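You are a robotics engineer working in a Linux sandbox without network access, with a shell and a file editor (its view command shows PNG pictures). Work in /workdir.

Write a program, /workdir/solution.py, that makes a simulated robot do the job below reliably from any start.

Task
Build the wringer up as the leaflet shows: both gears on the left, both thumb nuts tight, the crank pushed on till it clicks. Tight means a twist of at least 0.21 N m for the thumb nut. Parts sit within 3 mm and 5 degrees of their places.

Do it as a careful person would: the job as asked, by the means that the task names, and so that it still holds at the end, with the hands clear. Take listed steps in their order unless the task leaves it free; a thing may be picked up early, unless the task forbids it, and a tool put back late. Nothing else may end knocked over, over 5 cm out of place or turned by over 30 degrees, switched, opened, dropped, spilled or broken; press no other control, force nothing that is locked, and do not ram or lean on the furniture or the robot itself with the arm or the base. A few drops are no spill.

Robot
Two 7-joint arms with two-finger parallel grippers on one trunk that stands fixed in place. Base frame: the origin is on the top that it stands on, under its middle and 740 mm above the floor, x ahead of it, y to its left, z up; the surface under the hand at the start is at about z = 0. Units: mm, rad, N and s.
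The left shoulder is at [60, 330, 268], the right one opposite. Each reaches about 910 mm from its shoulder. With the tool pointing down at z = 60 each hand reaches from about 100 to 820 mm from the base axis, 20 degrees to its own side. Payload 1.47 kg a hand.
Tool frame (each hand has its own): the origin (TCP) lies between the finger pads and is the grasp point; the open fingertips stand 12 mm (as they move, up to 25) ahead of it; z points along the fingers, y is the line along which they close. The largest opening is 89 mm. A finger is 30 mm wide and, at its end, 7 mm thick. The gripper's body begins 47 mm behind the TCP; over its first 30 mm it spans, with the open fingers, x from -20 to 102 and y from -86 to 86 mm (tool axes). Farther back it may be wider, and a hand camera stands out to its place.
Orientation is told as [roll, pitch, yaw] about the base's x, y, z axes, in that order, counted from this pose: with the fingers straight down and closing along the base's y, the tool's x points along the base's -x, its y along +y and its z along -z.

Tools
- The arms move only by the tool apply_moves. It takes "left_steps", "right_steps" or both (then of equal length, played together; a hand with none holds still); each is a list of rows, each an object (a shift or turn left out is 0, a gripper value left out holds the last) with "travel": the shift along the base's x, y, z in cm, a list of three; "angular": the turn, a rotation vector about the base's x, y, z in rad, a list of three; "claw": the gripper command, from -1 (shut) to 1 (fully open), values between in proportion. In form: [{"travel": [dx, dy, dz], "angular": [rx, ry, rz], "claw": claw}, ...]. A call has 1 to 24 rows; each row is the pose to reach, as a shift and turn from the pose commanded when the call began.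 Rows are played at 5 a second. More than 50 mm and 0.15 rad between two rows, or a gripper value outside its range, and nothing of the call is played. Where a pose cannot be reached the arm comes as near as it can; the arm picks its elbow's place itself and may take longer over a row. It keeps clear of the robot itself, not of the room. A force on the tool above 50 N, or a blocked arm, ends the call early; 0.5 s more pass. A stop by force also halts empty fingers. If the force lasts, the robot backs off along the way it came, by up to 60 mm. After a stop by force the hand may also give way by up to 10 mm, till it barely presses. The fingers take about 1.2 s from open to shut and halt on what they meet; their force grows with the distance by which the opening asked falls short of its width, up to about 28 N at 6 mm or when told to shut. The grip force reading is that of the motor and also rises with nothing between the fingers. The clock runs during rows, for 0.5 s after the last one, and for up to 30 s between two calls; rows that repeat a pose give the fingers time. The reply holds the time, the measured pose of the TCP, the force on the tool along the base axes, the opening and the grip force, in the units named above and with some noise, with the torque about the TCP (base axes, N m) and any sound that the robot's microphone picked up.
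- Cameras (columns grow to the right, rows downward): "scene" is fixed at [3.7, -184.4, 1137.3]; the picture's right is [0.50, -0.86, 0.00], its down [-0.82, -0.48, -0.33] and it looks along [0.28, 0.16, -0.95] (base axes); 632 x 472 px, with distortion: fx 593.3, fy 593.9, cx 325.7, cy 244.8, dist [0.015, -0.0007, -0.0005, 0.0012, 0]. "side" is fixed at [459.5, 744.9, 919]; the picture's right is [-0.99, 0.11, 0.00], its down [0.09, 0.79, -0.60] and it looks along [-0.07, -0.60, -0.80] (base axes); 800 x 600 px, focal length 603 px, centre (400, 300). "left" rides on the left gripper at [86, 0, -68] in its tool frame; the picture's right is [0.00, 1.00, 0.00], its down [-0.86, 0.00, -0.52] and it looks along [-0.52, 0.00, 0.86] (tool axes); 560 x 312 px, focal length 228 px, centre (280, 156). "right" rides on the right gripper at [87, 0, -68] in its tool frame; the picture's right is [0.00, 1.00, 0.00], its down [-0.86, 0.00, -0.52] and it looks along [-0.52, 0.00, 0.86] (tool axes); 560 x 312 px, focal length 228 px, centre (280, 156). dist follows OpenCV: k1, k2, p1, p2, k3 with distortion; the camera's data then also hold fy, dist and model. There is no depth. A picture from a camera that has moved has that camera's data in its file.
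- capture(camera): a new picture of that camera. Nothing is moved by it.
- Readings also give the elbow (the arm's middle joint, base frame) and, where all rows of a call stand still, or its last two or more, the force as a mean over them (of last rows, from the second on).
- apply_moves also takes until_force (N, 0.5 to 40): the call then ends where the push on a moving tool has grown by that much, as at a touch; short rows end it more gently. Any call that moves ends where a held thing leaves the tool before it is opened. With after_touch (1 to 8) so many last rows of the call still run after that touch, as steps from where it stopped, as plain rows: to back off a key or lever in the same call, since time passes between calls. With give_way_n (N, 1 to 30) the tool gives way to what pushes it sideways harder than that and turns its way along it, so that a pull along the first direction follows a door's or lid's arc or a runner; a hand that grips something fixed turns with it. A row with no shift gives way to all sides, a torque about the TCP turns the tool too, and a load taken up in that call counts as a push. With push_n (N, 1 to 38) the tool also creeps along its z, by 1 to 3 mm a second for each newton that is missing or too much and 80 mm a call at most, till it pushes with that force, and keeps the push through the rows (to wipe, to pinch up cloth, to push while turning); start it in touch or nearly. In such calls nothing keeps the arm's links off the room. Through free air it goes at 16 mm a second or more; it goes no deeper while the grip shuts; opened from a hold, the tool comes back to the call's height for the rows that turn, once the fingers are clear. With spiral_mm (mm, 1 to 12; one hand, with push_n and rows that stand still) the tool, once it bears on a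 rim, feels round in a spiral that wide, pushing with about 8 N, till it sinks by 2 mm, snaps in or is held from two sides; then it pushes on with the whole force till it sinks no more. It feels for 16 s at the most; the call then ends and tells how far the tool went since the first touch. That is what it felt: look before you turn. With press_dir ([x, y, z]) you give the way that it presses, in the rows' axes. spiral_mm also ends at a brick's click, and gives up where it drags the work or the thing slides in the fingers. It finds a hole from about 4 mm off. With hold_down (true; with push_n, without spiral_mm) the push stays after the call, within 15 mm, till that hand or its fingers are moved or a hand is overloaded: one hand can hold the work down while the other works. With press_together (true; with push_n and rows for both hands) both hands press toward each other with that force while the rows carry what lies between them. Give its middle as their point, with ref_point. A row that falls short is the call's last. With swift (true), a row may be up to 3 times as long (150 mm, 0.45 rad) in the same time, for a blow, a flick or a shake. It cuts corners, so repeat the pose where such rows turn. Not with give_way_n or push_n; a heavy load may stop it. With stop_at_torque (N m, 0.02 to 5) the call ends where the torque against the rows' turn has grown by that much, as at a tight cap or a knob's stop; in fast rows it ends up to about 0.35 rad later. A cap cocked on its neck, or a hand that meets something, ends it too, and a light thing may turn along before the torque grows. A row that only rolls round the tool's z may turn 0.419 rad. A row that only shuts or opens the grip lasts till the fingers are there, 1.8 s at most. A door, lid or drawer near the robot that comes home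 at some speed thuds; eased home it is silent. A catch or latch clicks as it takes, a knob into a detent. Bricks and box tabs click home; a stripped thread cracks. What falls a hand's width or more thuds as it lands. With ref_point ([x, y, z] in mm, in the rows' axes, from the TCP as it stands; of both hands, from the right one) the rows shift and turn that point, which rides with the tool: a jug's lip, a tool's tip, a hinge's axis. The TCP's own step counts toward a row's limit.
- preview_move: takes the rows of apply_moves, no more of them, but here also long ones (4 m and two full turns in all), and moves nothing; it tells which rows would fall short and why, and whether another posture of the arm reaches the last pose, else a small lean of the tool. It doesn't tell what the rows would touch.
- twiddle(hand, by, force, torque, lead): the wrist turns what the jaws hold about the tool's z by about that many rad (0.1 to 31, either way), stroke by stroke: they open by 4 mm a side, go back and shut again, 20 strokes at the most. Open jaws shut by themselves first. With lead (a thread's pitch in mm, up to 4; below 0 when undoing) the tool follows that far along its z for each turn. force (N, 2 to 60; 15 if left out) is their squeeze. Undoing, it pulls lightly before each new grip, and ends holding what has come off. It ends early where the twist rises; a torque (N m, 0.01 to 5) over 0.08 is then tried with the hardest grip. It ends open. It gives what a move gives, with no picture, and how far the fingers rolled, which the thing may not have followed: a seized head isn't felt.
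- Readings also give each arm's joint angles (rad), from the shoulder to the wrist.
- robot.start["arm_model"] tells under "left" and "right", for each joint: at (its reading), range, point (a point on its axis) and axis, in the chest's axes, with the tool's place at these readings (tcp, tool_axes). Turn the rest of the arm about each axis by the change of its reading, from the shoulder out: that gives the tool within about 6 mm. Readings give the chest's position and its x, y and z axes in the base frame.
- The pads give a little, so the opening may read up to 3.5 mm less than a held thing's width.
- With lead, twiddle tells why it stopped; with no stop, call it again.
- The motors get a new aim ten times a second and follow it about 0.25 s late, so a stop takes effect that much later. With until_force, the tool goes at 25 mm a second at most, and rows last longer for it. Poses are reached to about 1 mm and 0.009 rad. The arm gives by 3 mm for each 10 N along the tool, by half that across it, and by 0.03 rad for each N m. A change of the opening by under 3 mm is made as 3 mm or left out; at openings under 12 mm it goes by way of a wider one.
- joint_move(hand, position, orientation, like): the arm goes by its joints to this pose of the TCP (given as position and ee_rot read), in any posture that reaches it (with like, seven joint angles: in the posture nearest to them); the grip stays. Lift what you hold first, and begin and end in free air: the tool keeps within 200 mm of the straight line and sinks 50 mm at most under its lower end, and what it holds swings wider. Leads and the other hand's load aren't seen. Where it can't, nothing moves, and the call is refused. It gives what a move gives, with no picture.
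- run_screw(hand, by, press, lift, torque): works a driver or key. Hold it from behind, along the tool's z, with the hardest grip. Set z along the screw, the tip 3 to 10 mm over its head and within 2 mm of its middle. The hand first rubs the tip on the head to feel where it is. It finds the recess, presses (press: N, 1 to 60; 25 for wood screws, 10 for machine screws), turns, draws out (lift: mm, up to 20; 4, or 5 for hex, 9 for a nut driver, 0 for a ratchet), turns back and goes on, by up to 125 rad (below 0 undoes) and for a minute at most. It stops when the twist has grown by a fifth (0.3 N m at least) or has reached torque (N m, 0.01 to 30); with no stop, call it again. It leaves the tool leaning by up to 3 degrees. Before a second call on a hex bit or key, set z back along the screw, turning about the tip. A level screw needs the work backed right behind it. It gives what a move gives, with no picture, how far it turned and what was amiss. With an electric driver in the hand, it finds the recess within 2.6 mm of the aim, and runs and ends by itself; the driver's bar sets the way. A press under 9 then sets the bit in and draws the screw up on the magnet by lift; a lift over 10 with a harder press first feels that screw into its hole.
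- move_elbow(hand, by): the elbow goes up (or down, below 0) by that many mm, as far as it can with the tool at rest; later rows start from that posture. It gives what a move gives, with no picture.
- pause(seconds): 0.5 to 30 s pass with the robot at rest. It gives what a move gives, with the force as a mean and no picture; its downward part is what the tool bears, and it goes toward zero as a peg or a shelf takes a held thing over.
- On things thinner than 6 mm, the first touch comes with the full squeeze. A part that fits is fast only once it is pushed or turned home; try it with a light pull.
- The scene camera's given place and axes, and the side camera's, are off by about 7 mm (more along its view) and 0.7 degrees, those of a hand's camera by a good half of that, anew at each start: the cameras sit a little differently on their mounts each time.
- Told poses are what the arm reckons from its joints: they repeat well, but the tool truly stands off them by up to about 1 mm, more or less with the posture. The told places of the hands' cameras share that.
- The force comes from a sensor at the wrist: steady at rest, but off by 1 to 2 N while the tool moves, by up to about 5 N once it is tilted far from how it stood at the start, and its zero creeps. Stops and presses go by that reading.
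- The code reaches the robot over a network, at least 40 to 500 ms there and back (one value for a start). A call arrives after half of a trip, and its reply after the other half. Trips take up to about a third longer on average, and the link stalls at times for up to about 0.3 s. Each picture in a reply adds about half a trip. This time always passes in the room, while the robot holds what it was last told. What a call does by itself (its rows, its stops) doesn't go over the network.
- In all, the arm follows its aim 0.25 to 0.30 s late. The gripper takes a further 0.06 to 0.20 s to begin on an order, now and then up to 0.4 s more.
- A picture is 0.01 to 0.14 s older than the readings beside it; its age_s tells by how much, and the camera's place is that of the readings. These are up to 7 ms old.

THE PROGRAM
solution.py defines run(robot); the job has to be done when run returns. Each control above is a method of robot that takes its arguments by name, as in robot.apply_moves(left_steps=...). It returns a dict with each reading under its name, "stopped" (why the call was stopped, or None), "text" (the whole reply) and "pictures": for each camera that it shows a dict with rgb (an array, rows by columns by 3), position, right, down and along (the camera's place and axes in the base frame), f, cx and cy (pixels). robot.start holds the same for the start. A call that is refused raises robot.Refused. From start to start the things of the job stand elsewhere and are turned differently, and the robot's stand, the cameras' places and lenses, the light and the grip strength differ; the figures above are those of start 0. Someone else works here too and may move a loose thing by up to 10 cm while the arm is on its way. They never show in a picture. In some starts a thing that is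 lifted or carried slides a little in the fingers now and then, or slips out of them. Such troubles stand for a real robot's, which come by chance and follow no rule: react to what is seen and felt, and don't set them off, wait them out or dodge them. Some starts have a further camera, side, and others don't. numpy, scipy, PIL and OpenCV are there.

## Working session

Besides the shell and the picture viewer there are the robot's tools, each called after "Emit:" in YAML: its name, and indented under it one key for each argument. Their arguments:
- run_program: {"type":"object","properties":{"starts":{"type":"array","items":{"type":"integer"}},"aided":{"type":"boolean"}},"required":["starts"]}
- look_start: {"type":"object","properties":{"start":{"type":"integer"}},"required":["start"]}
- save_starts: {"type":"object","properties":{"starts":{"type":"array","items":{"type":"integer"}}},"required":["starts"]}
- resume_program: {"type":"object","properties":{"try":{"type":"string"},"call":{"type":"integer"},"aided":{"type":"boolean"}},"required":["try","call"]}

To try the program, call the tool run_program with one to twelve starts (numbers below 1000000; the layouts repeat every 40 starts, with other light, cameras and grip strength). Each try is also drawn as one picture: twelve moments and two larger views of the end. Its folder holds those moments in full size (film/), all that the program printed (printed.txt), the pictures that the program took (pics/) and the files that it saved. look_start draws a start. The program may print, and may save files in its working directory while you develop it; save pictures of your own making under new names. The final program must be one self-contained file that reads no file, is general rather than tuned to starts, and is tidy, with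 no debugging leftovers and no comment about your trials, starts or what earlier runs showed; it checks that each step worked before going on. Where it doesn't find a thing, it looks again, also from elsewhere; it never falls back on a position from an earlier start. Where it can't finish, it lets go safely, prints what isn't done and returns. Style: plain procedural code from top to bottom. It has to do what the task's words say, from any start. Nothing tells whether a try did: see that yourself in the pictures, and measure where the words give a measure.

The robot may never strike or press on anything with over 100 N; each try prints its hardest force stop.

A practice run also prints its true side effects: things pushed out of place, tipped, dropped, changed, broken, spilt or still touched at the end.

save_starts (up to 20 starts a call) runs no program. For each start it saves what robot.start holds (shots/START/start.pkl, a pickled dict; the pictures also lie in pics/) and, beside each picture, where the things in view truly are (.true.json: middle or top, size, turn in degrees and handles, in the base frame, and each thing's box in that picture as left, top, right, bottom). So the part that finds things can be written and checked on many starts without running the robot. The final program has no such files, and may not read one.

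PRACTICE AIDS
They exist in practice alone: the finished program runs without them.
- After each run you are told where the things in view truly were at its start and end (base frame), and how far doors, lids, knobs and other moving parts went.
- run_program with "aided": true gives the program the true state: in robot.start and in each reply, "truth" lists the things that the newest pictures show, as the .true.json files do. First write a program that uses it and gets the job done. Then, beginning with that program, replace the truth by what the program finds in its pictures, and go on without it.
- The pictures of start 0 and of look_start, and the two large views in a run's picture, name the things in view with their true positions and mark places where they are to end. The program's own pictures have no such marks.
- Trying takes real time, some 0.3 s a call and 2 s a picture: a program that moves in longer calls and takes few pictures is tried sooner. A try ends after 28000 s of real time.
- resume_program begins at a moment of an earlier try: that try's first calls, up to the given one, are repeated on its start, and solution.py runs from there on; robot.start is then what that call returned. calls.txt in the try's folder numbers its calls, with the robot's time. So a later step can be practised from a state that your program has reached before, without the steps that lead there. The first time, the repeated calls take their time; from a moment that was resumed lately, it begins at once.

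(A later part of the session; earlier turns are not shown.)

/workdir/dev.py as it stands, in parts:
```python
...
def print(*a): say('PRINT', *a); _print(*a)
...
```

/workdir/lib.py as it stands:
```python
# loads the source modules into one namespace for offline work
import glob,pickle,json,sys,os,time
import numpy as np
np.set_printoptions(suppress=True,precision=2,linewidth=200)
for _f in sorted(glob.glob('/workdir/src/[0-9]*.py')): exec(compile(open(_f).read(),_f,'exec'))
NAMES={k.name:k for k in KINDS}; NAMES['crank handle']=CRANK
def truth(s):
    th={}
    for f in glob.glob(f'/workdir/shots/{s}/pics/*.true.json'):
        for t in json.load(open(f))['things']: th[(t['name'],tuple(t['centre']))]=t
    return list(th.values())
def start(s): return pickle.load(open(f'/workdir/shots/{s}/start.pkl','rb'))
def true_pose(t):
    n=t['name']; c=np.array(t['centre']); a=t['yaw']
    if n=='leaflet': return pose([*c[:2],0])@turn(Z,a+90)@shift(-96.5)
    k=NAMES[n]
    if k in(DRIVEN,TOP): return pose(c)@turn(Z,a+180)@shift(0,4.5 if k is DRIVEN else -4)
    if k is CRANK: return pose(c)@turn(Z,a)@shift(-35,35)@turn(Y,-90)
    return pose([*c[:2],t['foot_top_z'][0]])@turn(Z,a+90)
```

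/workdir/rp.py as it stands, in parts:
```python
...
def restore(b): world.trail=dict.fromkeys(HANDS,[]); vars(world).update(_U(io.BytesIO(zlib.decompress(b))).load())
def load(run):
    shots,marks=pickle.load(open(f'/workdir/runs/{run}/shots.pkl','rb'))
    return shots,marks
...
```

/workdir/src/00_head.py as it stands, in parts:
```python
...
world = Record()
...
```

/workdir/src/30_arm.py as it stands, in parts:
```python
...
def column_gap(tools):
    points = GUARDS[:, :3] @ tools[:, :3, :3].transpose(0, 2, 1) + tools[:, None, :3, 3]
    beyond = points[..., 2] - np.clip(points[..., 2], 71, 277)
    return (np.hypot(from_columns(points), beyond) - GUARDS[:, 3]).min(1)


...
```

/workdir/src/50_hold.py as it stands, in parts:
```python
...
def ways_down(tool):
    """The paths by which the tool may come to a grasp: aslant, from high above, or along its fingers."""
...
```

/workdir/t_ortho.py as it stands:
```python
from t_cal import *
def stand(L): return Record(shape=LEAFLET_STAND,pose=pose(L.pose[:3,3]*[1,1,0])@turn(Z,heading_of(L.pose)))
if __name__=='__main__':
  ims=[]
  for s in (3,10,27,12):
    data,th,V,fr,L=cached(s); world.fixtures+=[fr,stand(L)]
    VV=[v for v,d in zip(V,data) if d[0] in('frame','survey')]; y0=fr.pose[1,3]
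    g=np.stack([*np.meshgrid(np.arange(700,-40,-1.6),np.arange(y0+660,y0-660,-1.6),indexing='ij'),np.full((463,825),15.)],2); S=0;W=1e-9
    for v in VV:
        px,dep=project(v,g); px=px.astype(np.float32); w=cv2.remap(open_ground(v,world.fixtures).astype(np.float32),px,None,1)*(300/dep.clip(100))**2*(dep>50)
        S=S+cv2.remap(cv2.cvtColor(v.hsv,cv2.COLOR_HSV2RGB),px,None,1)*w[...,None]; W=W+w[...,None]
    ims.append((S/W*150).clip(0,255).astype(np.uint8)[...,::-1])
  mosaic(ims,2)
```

```bash
cd /workdir; cat > t_x.py <<'EOF'
from rp import *
from t_plan import dry
shots,marks=load('024_start67')
m=marks[-1]; restore(m[2]); world.reading=shots[-1][3]
np.set_printoptions(precision=1)
for pl in world.misses:
    P=np.array(pl.path); t=P[-1]
    print(pl.hand,'tcp',t[:3,3],'z',t[:3,2].round(2).tolist(),'x',t[:3,0].round(2).tolist(),'gaps',column_gap(P),'z',P[:,2,3],'other ways',[column_gap(np.array(w)).min().round(1) for w in ways_down(t)])
EOF
python t_x.py; grep "out of reach" runs/024_start67/log.txt | cut -c1-250 | sed 's/left hand out of reach, approached as far as the arm can//;s/right hand out of reach, approached as far as the arm can//'; grep -h "out of reach" runs/02[14]*/log.txt runs/018*/log.txt | grep -v "^\[4[6-9][0-9] 9\|spring" | wc -l
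```

```text
left tcp [  76.8 -232.8   27.4] z [-0.44, -0.76, -0.47] x [-0.23, -0.41, 0.88] gaps [38.6 11.7  0.3  5.1] z [112.4  67.4  42.4  27.4] other ways [np.float64(0.3), np.float64(-3.2), np.float64(5.1)]
right tcp [  77.1 -232.8   27.5] z [-0.44, -0.76, -0.47] x [-0.23, -0.41, 0.88] gaps [38.7 11.8  0.4  5.3] z [112.5  67.5  42.5  27.5] other ways [np.float64(0.4), np.float64(-3.1), np.float64(5.3)]
left tcp [  69.2 -242.9   31.4] z [-0.0, -0.57, -0.82] x [0.0, 0.82, -0.57] gaps [11.4 -2.7 -8.3 -3.9] z [116.4  71.4  46.4  31.4] other ways [np.float64(-8.3), np.float64(-10.6), np.float64(-4.1)]
left tcp [  74.8 -233.5   31.1] z [-0.33, -0.58, -0.74] x [-0.37, -0.64, 0.67] gaps [21.   3.9 -3.3 -1.6] z [116.1  71.1  46.1  31.1] other ways [np.float64(-3.3), np.float64(-5.6), np.float64(-1.6)]
left tcp [  74.7 -236.3   31.2] z [-0.34, -0.58, -0.74] x [0.37, 0.64, -0.67] gaps [18.3  1.2 -5.9 -1.5] z [116.2  71.2  46.2  31.2] other ways [np.float64(-5.9), np.float64(-8.3), np.float64(-1.5)]
left tcp [  77.5 -231.8   27.6] z [-0.44, -0.76, -0.47] x [-0.24, -0.41, 0.88] gaps [39.7 12.9  1.4  6.2] z [112.6  67.6  42.6  27.6] other ways [np.float64(1.4), np.float64(-2.0), np.float64(6.2)]
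left tcp [  69.5 -242.9   31. ] z [-0.0, -0.34, -0.94] x [0.0, 0.94, -0.34] gaps [ 0.5 -7.4 -9.5 -8.5] z [116.  71.  46.  31.] other ways [np.float64(-9.5), np.float64(-11.8), np.float64(-8.5)]
right tcp [  74.6 -235.    31.2] z [-0.34, -0.58, -0.74] x [0.37, 0.64, -0.67] gaps [19.5  2.3 -4.8 -0.5] z [116.2  71.2  46.2  31.2] other ways [np.float64(-4.8), np.float64(-7.1), np.float64(-0.5)]
right tcp [  78.2 -232.9   27.7] z [-0.44, -0.76, -0.47] x [-0.24, -0.41, 0.88] gaps [39.  12.1  0.6  5.4] z [112.7  67.7  42.7  27.7] other ways [np.float64(0.6), np.float64(-2.8), np.float64(5.4)]
left tcp [  74.7 -238.7   31.2] z [-0.33, -0.58, -0.74] x [-0.37, -0.64, 0.67] gaps [16.2 -1.  -8.  -6.7] z [116.2  71.2  46.2  31.2] other ways [np.float64(-8.0), np.float64(-10.5), np.float64(-6.7)]
left tcp [  74.4 -237.2   31.3] z [-0.33, -0.58, -0.74] x [0.37, 0.64, -0.67] gaps [17.4  0.3 -6.8 -2.4] z [116.3  71.3  46.3  31.3] other ways [np.float64(-6.8), np.float64(-9.2), np.float64(-2.4)]
right tcp [  75.  -235.6   31.2] z [-0.34, -0.58, -0.74] x [-0.37, -0.64, 0.67] gaps [19.1  2.  -5.2 -3.7] z [116.2  71.2  46.2  31.2] other ways [np.float64(-5.2), np.float64(-7.5), np.float64(-3.7)]
left tcp [  69.4 -243.3   31.6] z [-0.0, -0.57, -0.82] x [0.0, 0.82, -0.57] gaps [11.1 -3.1 -8.6 -4.2] z [116.6  71.6  46.6  31.6] other ways [np.float64(-8.6), np.float64(-10.9), np.float64(-4.2)]
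left tcp [  69.1 -241.8   31.1] z [-0.0, -0.34, -0.94] x [0.01, 0.94, -0.34] gaps [ 1.7 -6.2 -8.3 -7.5] z [116.1  71.1  46.1  31.1] other ways [np.float64(-8.3), np.float64(-10.6), np.float64(-7.5)]
left tcp [  76.8 -231.7   27.8] z [-0.44, -0.76, -0.47] x [-0.24, -0.41, 0.88] gaps [39.5 12.7  1.1  5.9] z [112.8  67.8  42.8  27.8] other ways [np.float64(1.1), np.float64(-2.2), np.float64(5.9)]
[460 945]    apply_moves left [80.9, -225.9, 55.0] [1.6, 1.2, -1.7] 32.3 | : row 2 (row 2: the arm would meet the robot's body; short by 5.0 mm and 0.0 rad)
[473 985]    apply_moves right [81.3, -226.7, 56.7] [1.8, 2.2, 1.5] 31.9 | : row 2 (row 2: the arm would meet the robot's body; short by 7.0 mm and 0.0 rad)
[487 1031]    apply_moves left [69.9, -235.7, 56.2] [0.6, 0.8, -0.5] 27.7 | : row 3 (row 3: the arm would meet the robot's body; short by 10.0 mm and 0.0 rad)
[498 1066]    apply_moves left [79.9, -227.6, 73.6] [1.5, 0.8, -0.8] 32.3 | : row 1 (row 1: the arm would meet the robot's body; short by 9.0 mm and 0.0 rad)
[509 1098]    apply_moves left [79.9, -228.5, 66.8] [1.4, 0.6, -1.1] 27.7 | : row 1 (row 1: the arm would meet the robot's body; short by 3.0 mm and 0.0 rad)
[520 1132]    apply_moves left [80.4, -225.6, 54.1] [1.7, 1.0, -1.6] 32.3 | : row 2 (row 2: the arm would meet the robot's body; short by 4.0 mm and 0.0 rad)
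[531 1165]    apply_moves left [69.3, -240.3, 58.0] [0.2, 0.4, -0.3] 24.3 | : row 2 (row 2: the arm would meet the robot's body; short by 4.0 mm and 0.0 rad)
[533 1169]    apply_moves left [69.0, -238.7, 83.3] [0.2, 0.2, -0.4] 24.3 | : row 1 (row 1: the arm would meet the other arm; short by 7.0 mm and 0.0 rad)
[544 1205]    apply_moves right [80.8, -228.3, 71.2] [1.2, 2.1, 1.1] 31.9 | : row 1 (row 1: the arm would meet the robot's body; short by 9.0 mm and 0.0 rad)
[554 1236]    apply_moves right [81.2, -226.7, 58.7] [1.5, 2.4, 1.0] 31.9 | : row 2 (row 2: the arm would meet the robot's body; short by 9.0 mm and 0.0 rad)
[567 1274]    apply_moves left [79.2, -228.6, 72.3] [1.2, 0.6, -1.1] 27.7 | : row 1 (row 1: the arm would meet the robot's body; short by 9.0 mm and 0.0 rad)
[578 1308]    apply_moves left [78.8, -229.0, 67.3] [1.2, 0.9, -1.1] 27.7 | : row 1 (row 1: the arm would meet the robot's body; short by 4.0 mm and 0.0 rad)
[587 1340]    apply_moves right [81.0, -228.3, 75.8] [1.5, 1.8, 1.1] 27.4 | : row 5 (row 5: the arm would meet the robot's body; short by 5.0 mm and 0.0 rad)
[590 1344]    apply_moves right [80.9, -228.6, 76.1] [1.3, 2.0, 0.9] 27.4 | : row 1 (row 1: the arm would meet the robot's body; short by 9.0 mm and 0.0 rad)
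[602 1382]    apply_moves left [68.9, -235.4, 60.7] [0.5, 0.7, -0.3] 24.3 | : row 2 (row 2: the arm would meet the robot's body; short by 5.0 mm and 0.0 rad)
[613 1416]    apply_moves left [68.4, -239.8, 60.3] [0.0, 0.3, -0.3] 27.7 | : row 2 (row 2: the arm would meet the robot's body; short by 6.0 mm and 0.0 rad)
[615 1419]    apply_moves left [68.9, -239.3, 81.1] [0.0, 0.5, -0.2] 27.7 | : row 1 (row 1: the arm would meet the other arm; short by 10.0 mm and 0.0 rad)
[624 1449]    apply_moves left [80.6, -227.0, 54.9] [1.7, 1.1, -1.6] 32.3 | : row 2 (row 2: the arm would meet the robot's body; short by 4.0 mm and 0.0 rad)
[637 1491]    apply_moves right [70.4, -235.6, 62.6] [0.9, 2.0, 0.5] 23.9 | : row 2 (row 2: the arm would meet the robot's body; short by 8.0 mm and 0.0 rad)
19
```

```bash
cd /workdir; ls; wc -l src/*.py; cat src/00_head.py src/10_geom.py src/20_parts.py
```

```text
__pycache__
armfit.py
build.sh
c1.py
cal.pkl
carve.py
carve2.py
colstat.py
dev.py
drop.py
e.py
ed.py
exp.py
frameP.pkl
fv.py
grid.py
hist.py
kin0.py
leaf.py
lg.sh
lib.py
log.txt
maps.py
meas.py
mframe.py
mparts.py
o1.txt
o2.txt
pics
rp.py
runs
shots
show.py
solution.py
src
src_bak1
start0
stats.py
t_bound.py
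t_cal.py
t_cal2.py
t_close.py
t_cr2.py
t_crank.py
t_crop.py
t_det.py
t_drop.py
t_fail.py
t_lost.py
t_map.py
t_meas.py
t_ortho.py
t_plan.py
t_plan0.py
t_route.py
t_view.py
t_x.py
tri.py
v
vox.pkl
x1.py
x2.py
x3.py
x4.py
x5.py
x6.py
x_arm.py
xlib.py
    44 src/00_head.py
   202 src/10_geom.py
   158 src/20_parts.py
   289 src/30_arm.py
   160 src/35_move.py
   336 src/40_see.py
   278 src/45_map.py
   266 src/50_hold.py
   290 src/60_fit.py
    53 src/70_run.py
  2076 total
"""Builds the bench wringer in the order of its leaflet.

The hand cameras find the frame and the parts and fit solid models to their edges. One hand carries
each part to just above its place, both cameras measure it there against the frame, and it goes in
under a force guard. Lengths are in mm, poses are 4 x 4 matrices in the base frame.
"""
import contextlib
import functools
import itertools
from types import SimpleNamespace as Record

import cv2
import numpy as np
from scipy.ndimage import map_coordinates
from scipy.sparse.csgraph import shortest_path
from scipy.spatial.transform import Rotation

HANDS = ("left", "right")
OTHER = {"left": "right", "right": "left"}
X, Y, Z = np.eye(3)
FINGERS_DOWN = np.diag([-1.0, 1.0, -1.0])
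WIDE_OPEN = 89.0
EDGE_STEP = 1.2
MAP_CELL = 2.5
WORK_SPAN = 570
BOTH = (1, -1)
PAIRS = list(itertools.product(BOTH, BOTH))
HOLE, STEEL, DARK, GREEN, BRASS, BLUE, RED, ORANGE, TAN, CREAM, WHITE = range(11)

world = Record()


class Setback(Exception):
    """A move or a step did not work out."""


class Loss(Setback):
    """A part is nowhere to be seen."""


class Refusal(Setback):
    """The robot declined a call, and nothing moved."""


# ---------------------------------------------------------------- poses and solids

def pose(position=(0, 0, 0), rotation=np.eye(3)):
    matrix = np.eye(4)
    matrix[:3, :3], matrix[:3, 3] = rotation, position
    return matrix


def shift(x=0, y=0, z=0):
    return pose((x, y, z))


def turn(axis, degrees):
    return pose(rotation=Rotation.from_rotvec(np.radians(degrees) * np.asarray(axis, float)).as_matrix())


def unit(vectors):
    vectors = np.asarray(vectors, float)
    return vectors / np.maximum(np.linalg.norm(vectors, axis=-1, keepdims=True), 1e-9)


def invert(matrix):
    return pose(-matrix[:3, 3] @ matrix[:3, :3], matrix[:3, :3].T)


def carry(matrix, points):
    return points @ matrix[:3, :3].T + matrix[:3, 3]


def nudge(matrix, change):
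    """The pose after a shift and a turn in its own axes."""
    return matrix @ pose(change[:3], Rotation.from_rotvec(change[3:]).as_matrix())


def difference(start, end):
    """The shift and the rotation vector, in base axes, from one pose to another."""
    return end[:3, 3] - start[:3, 3], Rotation.from_matrix(end[:3, :3] @ start[:3, :3].T).as_rotvec()


def apart(first, second):
    return float(np.linalg.norm(first[:3, 3] - second[:3, 3]))


def blend(start, end, share):
    travel, spin = difference(start, end)
    return pose(start[:3, 3] + share * travel, Rotation.from_rotvec(share * spin).as_matrix() @ start[:3, :3])


def squared_up(columns):
    left, _, right = np.linalg.svd(np.column_stack(columns))
    return left @ right


def box(x0, x1, y0, y1, z0, z1, tint):
    low, high = np.array([x0, y0, z0], float), np.array([x1, y1, z1], float)
    return [*(low + high) / 2, *np.abs(high - low) / 2, -1, tint]


def rod(axis, a, b, radius, start, end, tint):
    """A cylinder along axis 0, 1 or 2; a and b are its other two coordinates."""
    return [*np.insert([float(a), b], axis, (start + end) / 2),
            *np.insert([float(radius), radius], axis, abs(end - start) / 2), axis, tint]


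def solid(pieces):
    rows = np.array(pieces, float)
    centre, half, axis = rows[:, :3], rows[:, 3:6], rows[:, 6].astype(int)
    return Record(centre=centre, half=half, axis=axis, tint=rows[:, 7].astype(int),
                  round=(axis[:, None] >= 0) & (axis[:, None] != np.arange(3)),
                  low=(centre - half).min(0), high=(centre + half).max(0), balls=None, creases=None, hulls=None)


def distance(shape, points):
    """Signed distance of points from a solid, in the solid's own axes."""
    offset = np.abs(points[:, None] - shape.centre)
    radial = np.sqrt((offset ** 2 * shape.round).sum(2, keepdims=True))
    over = np.where(shape.round, radial, offset) - shape.half
    outside = (np.maximum(over, 0) ** 2 * np.where(shape.round, 0.5, 1)).sum(2)
    return (np.sqrt(outside) + np.minimum(over.max(2), 0)).min(1)


def crossing(start, ray):
    """Where rays enter and leave the cube of half side one."""
    near, far = (-1 - start) / ray, (1 - start) / ray
    return np.maximum(np.minimum(near, far).max(-1), 0), np.minimum(np.maximum(near, far).min(-1), 1)


def blocked(shape, eye, points, grow=-0.2):
    """Which points the solid hides from the eye."""
    ray, size = eye - points + 1e-9, (shape.high - shape.low) / 2 + grow
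    hit = np.less(*crossing((points - (shape.high + shape.low) / 2) / size, ray / size))
    half = np.maximum(shape.half + grow, 0.01)
    start, ray = (points[hit, None] - shape.centre) / half, ray[hit, None] / half
    enter, leave = crossing(start, ray)
    a, b = (ray * ray * shape.round).sum(2) + 1e-12, (ray * start * shape.round).sum(2)
    gap = b * b - a * ((start * start * shape.round).sum(2) - 1)
    root = np.sqrt(np.maximum(gap, 0))
    hit[hit] = ((gap > 0) & (np.maximum(enter, (-b - root) / a) < np.minimum(leave, (-b + root) / a))).any(1)
    return hit


def balls(shape):
    """Rows of x, y, z and radius that fill a solid."""
    if shape.balls is None:
        rows = []
        for centre, half, curved, tint in zip(shape.centre, shape.half, shape.round, shape.tint):
            radius = half.min()
            if tint != HOLE:
                counts = np.ceil(2 * (half - radius) / max(1.4 * radius, 7)).astype(int) + 1
                grid = np.array(list(itertools.product(
                    *(np.linspace(radius - h, h - radius, n) for h, n in zip(half, counts)))))
                reach = np.linalg.norm(grid * curved, axis=1, keepdims=True)
                grid = np.where(curved, grid * np.minimum(1, (half - radius) / np.maximum(reach, 1e-6)), grid)
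                rows += [[*(centre + point), radius] for point in grid]
        shape.balls = np.array(rows)
    return shape.balls


def coarse(rows, cell=28):
    """Fewer and larger balls that enclose these."""
    cells = np.unique(np.round(rows[:, :3] / cell), axis=0, return_inverse=True)[1].ravel()
    merged = []
    for group in (rows[cells == index] for index in range(cells.max() + 1)):
        centre = np.average(group[:, :3], 0, group[:, 3] ** 3)
        merged.append([*centre, (np.linalg.norm(group[:, :3] - centre, axis=1) + group[:, 3]).max()])
    return np.array(merged)


def hulls(shape):
    """For each piece, 24 points that span it."""
    if shape.hulls is None:
        ring = np.radians(np.arange(24) // 2 * 30)
        drum = np.column_stack([np.tile(BOTH, 12), np.cos(ring), np.sin(ring)])
        cube = np.array(list(itertools.product(BOTH, repeat=3)) * 3)
        shape.hulls = np.array([centre + half * (cube if axis < 0 else np.roll(drum, axis, 1))
                                for centre, half, axis in zip(shape.centre, shape.half, shape.axis)])
    return shape.hulls


def spaced(half):
    count = max(int(2 * half / EDGE_STEP), 1)
    return ((np.arange(count) + 0.5) / count * 2 - 1)[:, None] * half


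def edge_rows(points, along, outward, tint):
    return np.column_stack([points, *np.broadcast_arrays(along, outward, points)[:2], np.full(len(points), tint)])


def creases(shape):
    """Rows of point, direction, outward direction and tint along the solid's sharp edges."""
    if shape.creases is None:
        rows = []
        for centre, half, axis, tint in zip(shape.centre, shape.half, shape.axis, shape.tint):
            lines = []
            for index in range(3):
                along, first, second = np.roll(np.eye(3), -index, 0)
                if axis < 0:
                    lines += [(centre + spaced(half[index]) * along + (a * first + b * second) * half,
                               along, a * first, b * second) for a, b in PAIRS]
                elif axis == index:
                    angles = spaced(np.pi * (half @ first)) / (half @ first)
                    radial = np.cos(angles) * first + np.sin(angles) * second
                    lines += [(centre + (radial + end * along) * half, np.cross(along, radial), radial, end * along)
                              for end in BOTH]
            for points, along, first, second in lines:
                sharp = sum(distance(shape, points + 0.08 * (a * first + b * second)) < 0 for a, b in PAIRS) == 1
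                outward, shade = (-first, shape.tint[0]) if tint == HOLE else (unit(first + second), tint)
                rows.append(edge_rows(points, along, outward, shade)[sharp])
        shape.creases = np.vstack(rows)
    return shape.creases


def limbs(shape, eye):
    """The same rows along the lines where round pieces turn away from the eye."""
    rows = [np.zeros((0, 10))]
    for centre, half, axis, tint in zip(shape.centre, shape.half, shape.axis, shape.tint):
        along, first, second = np.roll(np.eye(3), -axis, 0)
        a, b = (eye - centre) @ first, (eye - centre) @ second
        if axis >= 0 and tint != HOLE and np.hypot(a, b) > 1.05 * (half @ first):
            for angle in np.arctan2(b, a) + np.array(BOTH) * np.arccos((half @ first) / np.hypot(a, b)):
                radial = np.cos(angle) * first + np.sin(angle) * second
                rows.append(edge_rows(centre + spaced(half[axis]) * along + radial * half, along, radial, tint))
    return np.vstack(rows)


def corners(shape):
    return np.array(list(itertools.product(*zip(shape.low, shape.high))))


def farthest(shape, first, second):
    """How far a solid's corners move at the most from one pose to another."""
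    return np.linalg.norm(carry(first - second, corners(shape)), axis=1).max()


def lowest(thing):
    return carry(thing.pose, hulls(thing.shape))[..., 2].min()


def middle(thing):
    return carry(thing.pose, (thing.shape.low + thing.shape.high) / 2)


# ---------------------------------------------------------------- the things of the job

HALF_TURNS = [turn(Z, 0), turn(Z, 180)]
ROLLS = [turn(Y, angle) for angle in (0, 12, -12, 22, -22, 35, -35, 48, -48)]
ALL_TURNS = [turn(Z, angle) for angle in range(0, 360, 30)]


def fingertip(width):
    """How far the fingertips stand ahead of the TCP at this opening."""
    return np.sqrt(55 ** 2 - (width / 2 - 9) ** 2) - 30


@functools.cache
def gripper(width, camera=True):
    tip, pad = fingertip(width), width / 2
    swing = np.arcsin((pad - 9) / 55) + 0.42
    pieces = []
    for side in BOTH:
        root, joint = np.array([pad + 11, tip - 45]), np.array([pad + 26, tip - 61])
        knuckle = np.array([35 + 51 * np.sin(swing), -91 + 51 * np.cos(swing)])
        pieces += [box(-15.5, 15.5, side * pad, side * (pad + 7.5), tip - 39, tip, DARK),
                   box(-8.5, 8.5, side * (pad + 4), side * (pad + 13.5), tip - 45, tip - 10, DARK),
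                   rod(0, side * root[0], root[1], 6.5, -13, 13, DARK)]
        pieces += [rod(0, side * y, z, 8, -8, 8, DARK)
                   for y, z in ((root + joint) / 2, joint, (joint + knuckle) / 2, knuckle)]
    pieces += [box(-21, 21, -52, 52, -59, -47, WHITE), box(-27, 27, -54, 54, -107, -53, WHITE),
               box(-38, 38, -50, 50, -165, -89, WHITE), box(-62, -32, -20, 20, -125, -83, DARK)]
    if camera:
        pieces += [box(72, 108, -16, 16, -100, -63, DARK), box(36, 80, -10, 10, -132, -95, DARK)]
    return solid(pieces)


def grasp(tips, closing, approach, width):
    """A way to hold a part: the tool's pose in the part's axes, with the fingertips' middle at tips."""
    closing, approach = unit(closing), unit(approach)
    axes = np.column_stack([np.cross(closing, approach), closing, approach])
    return Record(pose=pose(np.asarray(tips) - approach * fingertip(width), axes), width=width)


def from_above(height, width, raised):
    """Grasps across y with the fingertips at a height: upright, and leaning with the tips raised by so much."""
    return [grasp((0, 0, height + raised * abs(side)), Y, 0.36 * side * X - Z, width) for side in (0, *BOTH)]


def along_y(x, z, width, *offsets):
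    """Pinches across x, in the middle of a long part and so far to either side of it."""
    return [((x, y, z), X, width) for y in (0, *offsets, *(-offset for offset in offsets))]


def channel(height):
    """The four flanges by which a fork or a block rides on the posts."""
    return [box(a * 11, a * 18, b * 8, b * 11.5, 0, height, BRASS) for a, b in PAIRS]


def roller(tint, shaft_end):
    return [rod(1, 0, 0, 18, -95, 95, tint), rod(1, 0, 0, 6, -shaft_end, 125, STEEL),
            rod(1, 0, 0, 18.5, 124, 134, STEEL)]


def kind(name, tint, pieces, grasps=(), count=1, rests=(), twins=HALF_TURNS[:1], turns=360, rack=0,
         pinches=(), ready=-Z):
    """A kind of thing, in the axes that it has in the wringer.

    grasps are those that can fit it; rests are the directions that can point down when it lies,
    from the usual one on, and ready is the one that it is fitted from; twins are the turns that leave it as it is; turns is
    the range in degrees over which it looks different; rack is the height of its rack; pinches are
    the middle, the direction and the width of each pair of faces that the pads can hold.
    """
    return Record(name=name, tint=tint, shape=solid(pieces), grasps=list(grasps), count=count,
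                  rests=[unit(down) for down in rests or [-Z]], twins=twins, turns=turns, rack=rack,
                  pinches=list(pinches), ready=ready)


FRAME = kind("frame", GREEN, [box(-62, 62, -126, 126, 0, 10, GREEN)] + [
    piece for s in BOTH for piece in (
        box(-27, 27, s * 103, s * 117, 9, 76, GREEN), box(-25, 25, s * 91.5, s * 95.5, 9, 15, GREEN),
        box(s * 43.5, s * 47.5, -60, 60, 9, 15, GREEN), rod(2, 20, s * 110, 4, 159, 182, STEEL),
        rod(2, -20, s * 110, 4, 159, 173, STEEL))] + [
    piece for a, s in PAIRS for piece in (
        box(a * 13, a * 27, s * 103, s * 117, 75, 160, GREEN), box(a * 26, a * 76, s * 103, s * 117, 74, 88, GREEN),
        rod(2, a * 58, s * 110, 3, 87, 100, STEEL))])
LEAFLET = kind("leaflet", WHITE, [box(0, 3, -210, 210, 0, 299, WHITE)], rests=[(0.47, 0, -0.883)])
LEAFLET_STAND = solid([box(-4, 170, -213, 213, -4, 303, WHITE)])
CRADLE = solid([box(-27, 27, s * 52, s * 68, -30, 0, DARK) for s in BOTH] + [box(-37, 37, -70, 70, -30, -25, DARK)])
RACK = solid([box(-36, 36, s * 58, s * 76, -12, -0.5, DARK) for s in BOTH] + [box(-36, 36, -70, 70, -12, -8, DARK)])

PAN = kind("drip pan", WHITE,
           [box(-41, 41, -89, 89, 0, 2.5, WHITE)] + [box(s * 39, s * 42, -90, 90, 0, 20, WHITE) for s in BOTH]
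           + [box(-42, 42, s * 87, s * 90, 0, 20, WHITE) for s in BOTH],
           [grasp((40.5, -12 * s, 7.5), s * X, -Z, 3) for s in BOTH], twins=HALF_TURNS, turns=180,
           pinches=[pinch for s in BOTH for pinch in (*along_y(s * 40.5, 13, 3, 55), ((0, s * 88.5, 13), Y, 3))])
FORK = kind("bearing fork", BRASS,
            [box(-12, 12, -11.5, 11.5, 0, 6, BRASS)] + [box(s * 7, s * 12, -11.5, 11.5, 0, 50, BRASS) for s in BOTH]
            + channel(50), from_above(39.5, 23, 1), count=2, rests=[-Z, X, Y, Z], twins=HALF_TURNS,
            turns=180, pinches=[((0, 0, 25), Y, 23), ((0, 0, 25), X, 36), ((0, 0, 25), Z, 50)])
ROLLER_GRASPS = [grasp((0, -10 * s, -8), s * X, -Z, 36) for s in BOTH]
DRIVEN = kind("driven roller", ORANGE, roller(ORANGE, 143), ROLLER_GRASPS, twins=ROLLS, rack=12,
              pinches=along_y(0, 0, 36, 55))
TOP = kind("top roller", CREAM, roller(CREAM, 126), ROLLER_GRASPS, twins=ROLLS, rack=12,
           pinches=along_y(0, 0, 36, 55))
BLOCK = kind("pressure block", BRASS,
             [box(-12, 12, -11.5, 11.5, 0, 12, BRASS), rod(2, 0, 0, 4, 11, 22, STEEL)] + channel(12),
             from_above(6, 23, 1.5), count=2, rests=[-Z, X, Y, (0, 4, 3), (5, 0, 7)], twins=HALF_TURNS, turns=180,
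             pinches=[((0, 0, 7), Y, 23), ((0, 0, 7), X, 36)])
SPRING = kind("pressure spring", BLUE, [rod(2, 0, 0, 7.9, 1.8, 16.2, BLUE), rod(2, 0, 0, 6.2, 0, 18, BLUE)],
              from_above(10.5, 16.5, 0), count=2, rests=[-Z, X], twins=ALL_TURNS, turns=0,
              pinches=[((0, 0, 9), Y, 16.5), ((0, 0, 9), Z, 18)])
BAR = kind("top bar", RED,
           [box(-28, 28, -122, 122, 0, 10, RED)] + [rod(2, a * 20, s * 110, 5, -0.12, 10.12, HOLE) for a, s in PAIRS],
           [grasp((0, 0, 0), s * X, -Z, 56) for s in BOTH], turns=180, rack=12,
           pinches=along_y(0, 5, 56, 50, 95))
NUT = kind("thumb nut", BRASS, [rod(2, 0, 0, 13.7, 0, 13, BRASS), rod(2, 0, 0, 4, -0.12, 13.12, HOLE)],
           [grasp((0, 0, 3), Y, -Z, 27)], count=2, rests=[-Z, X], twins=ALL_TURNS, turns=0,
           pinches=[((0, 0, 6.5), Y, 27), ((0, 0, 6.5), Z, 13)])
BOARD = kind("feed board", TAN,
             [box(-21, 21, -122, 122, 0, 8, TAN)] + [rod(2, 0, s * 110, 4, -0.12, 8.12, HOLE) for s in BOTH],
             [grasp((0, y, 2 - y / 30), s * X, -y / 150 * Y - Z, 42) for s in BOTH for y in (0, 30)],
             count=2, rests=[-Z, (1, 0, -1.8), (-1, 0, -1.8)], turns=180, rack=12, pinches=along_y(0, 4, 42, 50, 100))
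CRANK = kind("crank", RED,
             [rod(1, 0, 0, 12, -20.5, 0, RED), rod(1, 0, 0, 9.3, -23, -19.5, RED),
              box(-7.3, 7.3, -18.8, -5.8, -69, 0, RED), rod(1, 0, -69, 11.5, -19.5, -2, RED),
              rod(1, 0, -69, 9.3, -45, -19, DARK), rod(1, 0, -69, 11.2, -67, -44, DARK),
              rod(1, 0, -69, 7, -69.5, -66, DARK)],
             [grasp((0, -1 - 15.5 * np.sin(lean) - 3, -4 * np.sin(lean)), X, (0, np.cos(lean), -np.sin(lean)), 24)
              for lean in (0.2, 0.35, 0.5)],
             rests=[X, -X, Y], ready=Y, pinches=[((0, -55, -69), Z, 23), ((0, -11, 0), X, 24)])
FAMILIES = [BOARD], [BAR], [DRIVEN], [TOP], [PAN], [CRANK], [FORK, BLOCK, NUT], [SPRING]
KINDS = sum(FAMILIES, [])


def step(name, kind, seat, clear, entry, way=Z, release=None, push=10, aside=0, short=2.5):
    """A step of the leaflet, in the frame's axes.

    The part is let go at release, which is its seat unless told. It comes there along the way, first
    stopping so many mm off to be clear of the frame, and again just before its entry. It is in when it is
    less than short from its release. Where it could settle to either side, it is then moved aside along x.
    """
    return Record(name=name, kind=kind, seat=seat, release=seat if release is None else release, way=way,
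                  stops=(clear, (clear + entry) / 2, entry, entry / 2, 0), push=push, aside=aside, short=short)


SIDES = (("left", 110), ("right", -110))
BOARD_LEAN = 24.5
STEPS = [
    step("drip pan", PAN, shift(0, 0, 10), 205, 12),
    *(step(f"{side} bearing fork", FORK, shift(0, y, 76), 135, 90) for side, y in SIDES),
    step("driven roller", DRIVEN, shift(0, 0, 88), 135, 52, aside=-0.7),
    step("top roller", TOP, shift(0, 0, 124), 100, 16, aside=1.2),
    *(step(f"{side} pressure block", BLOCK, shift(0, y, 130), 73, 28, release=shift(0, y, 138), push=0, aside=-2)
      for side, y in SIDES),
    *(step(f"{side} spring", SPRING, shift(-1, y, 142), 70, 22, push=4) for side, y in SIDES),
    step("top bar", BAR, shift(0, 0, 160), 52, 28),
    *(step(f"{side} thumb nut", NUT, shift(20, y, 170), 32, 6, release=shift(20, y, 182), push=5, short=-0.2)
      for side, y in SIDES),
    *(step(f"{side} feed board", BOARD, shift(s * 58, 0, 88), 65, 10, turn(Y, s * BOARD_LEAN)[:3, 2],
           shift(s * 58, 0, 100) @ turn(Y, s * BOARD_LEAN) @ shift(z=-3), 0)
      for side, s in (("near", -1), ("far", 1))),
    step("crank", CRANK, shift(0, -126.5, 88), 60, 16, -Y, shift(0, -134, 88))]
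```

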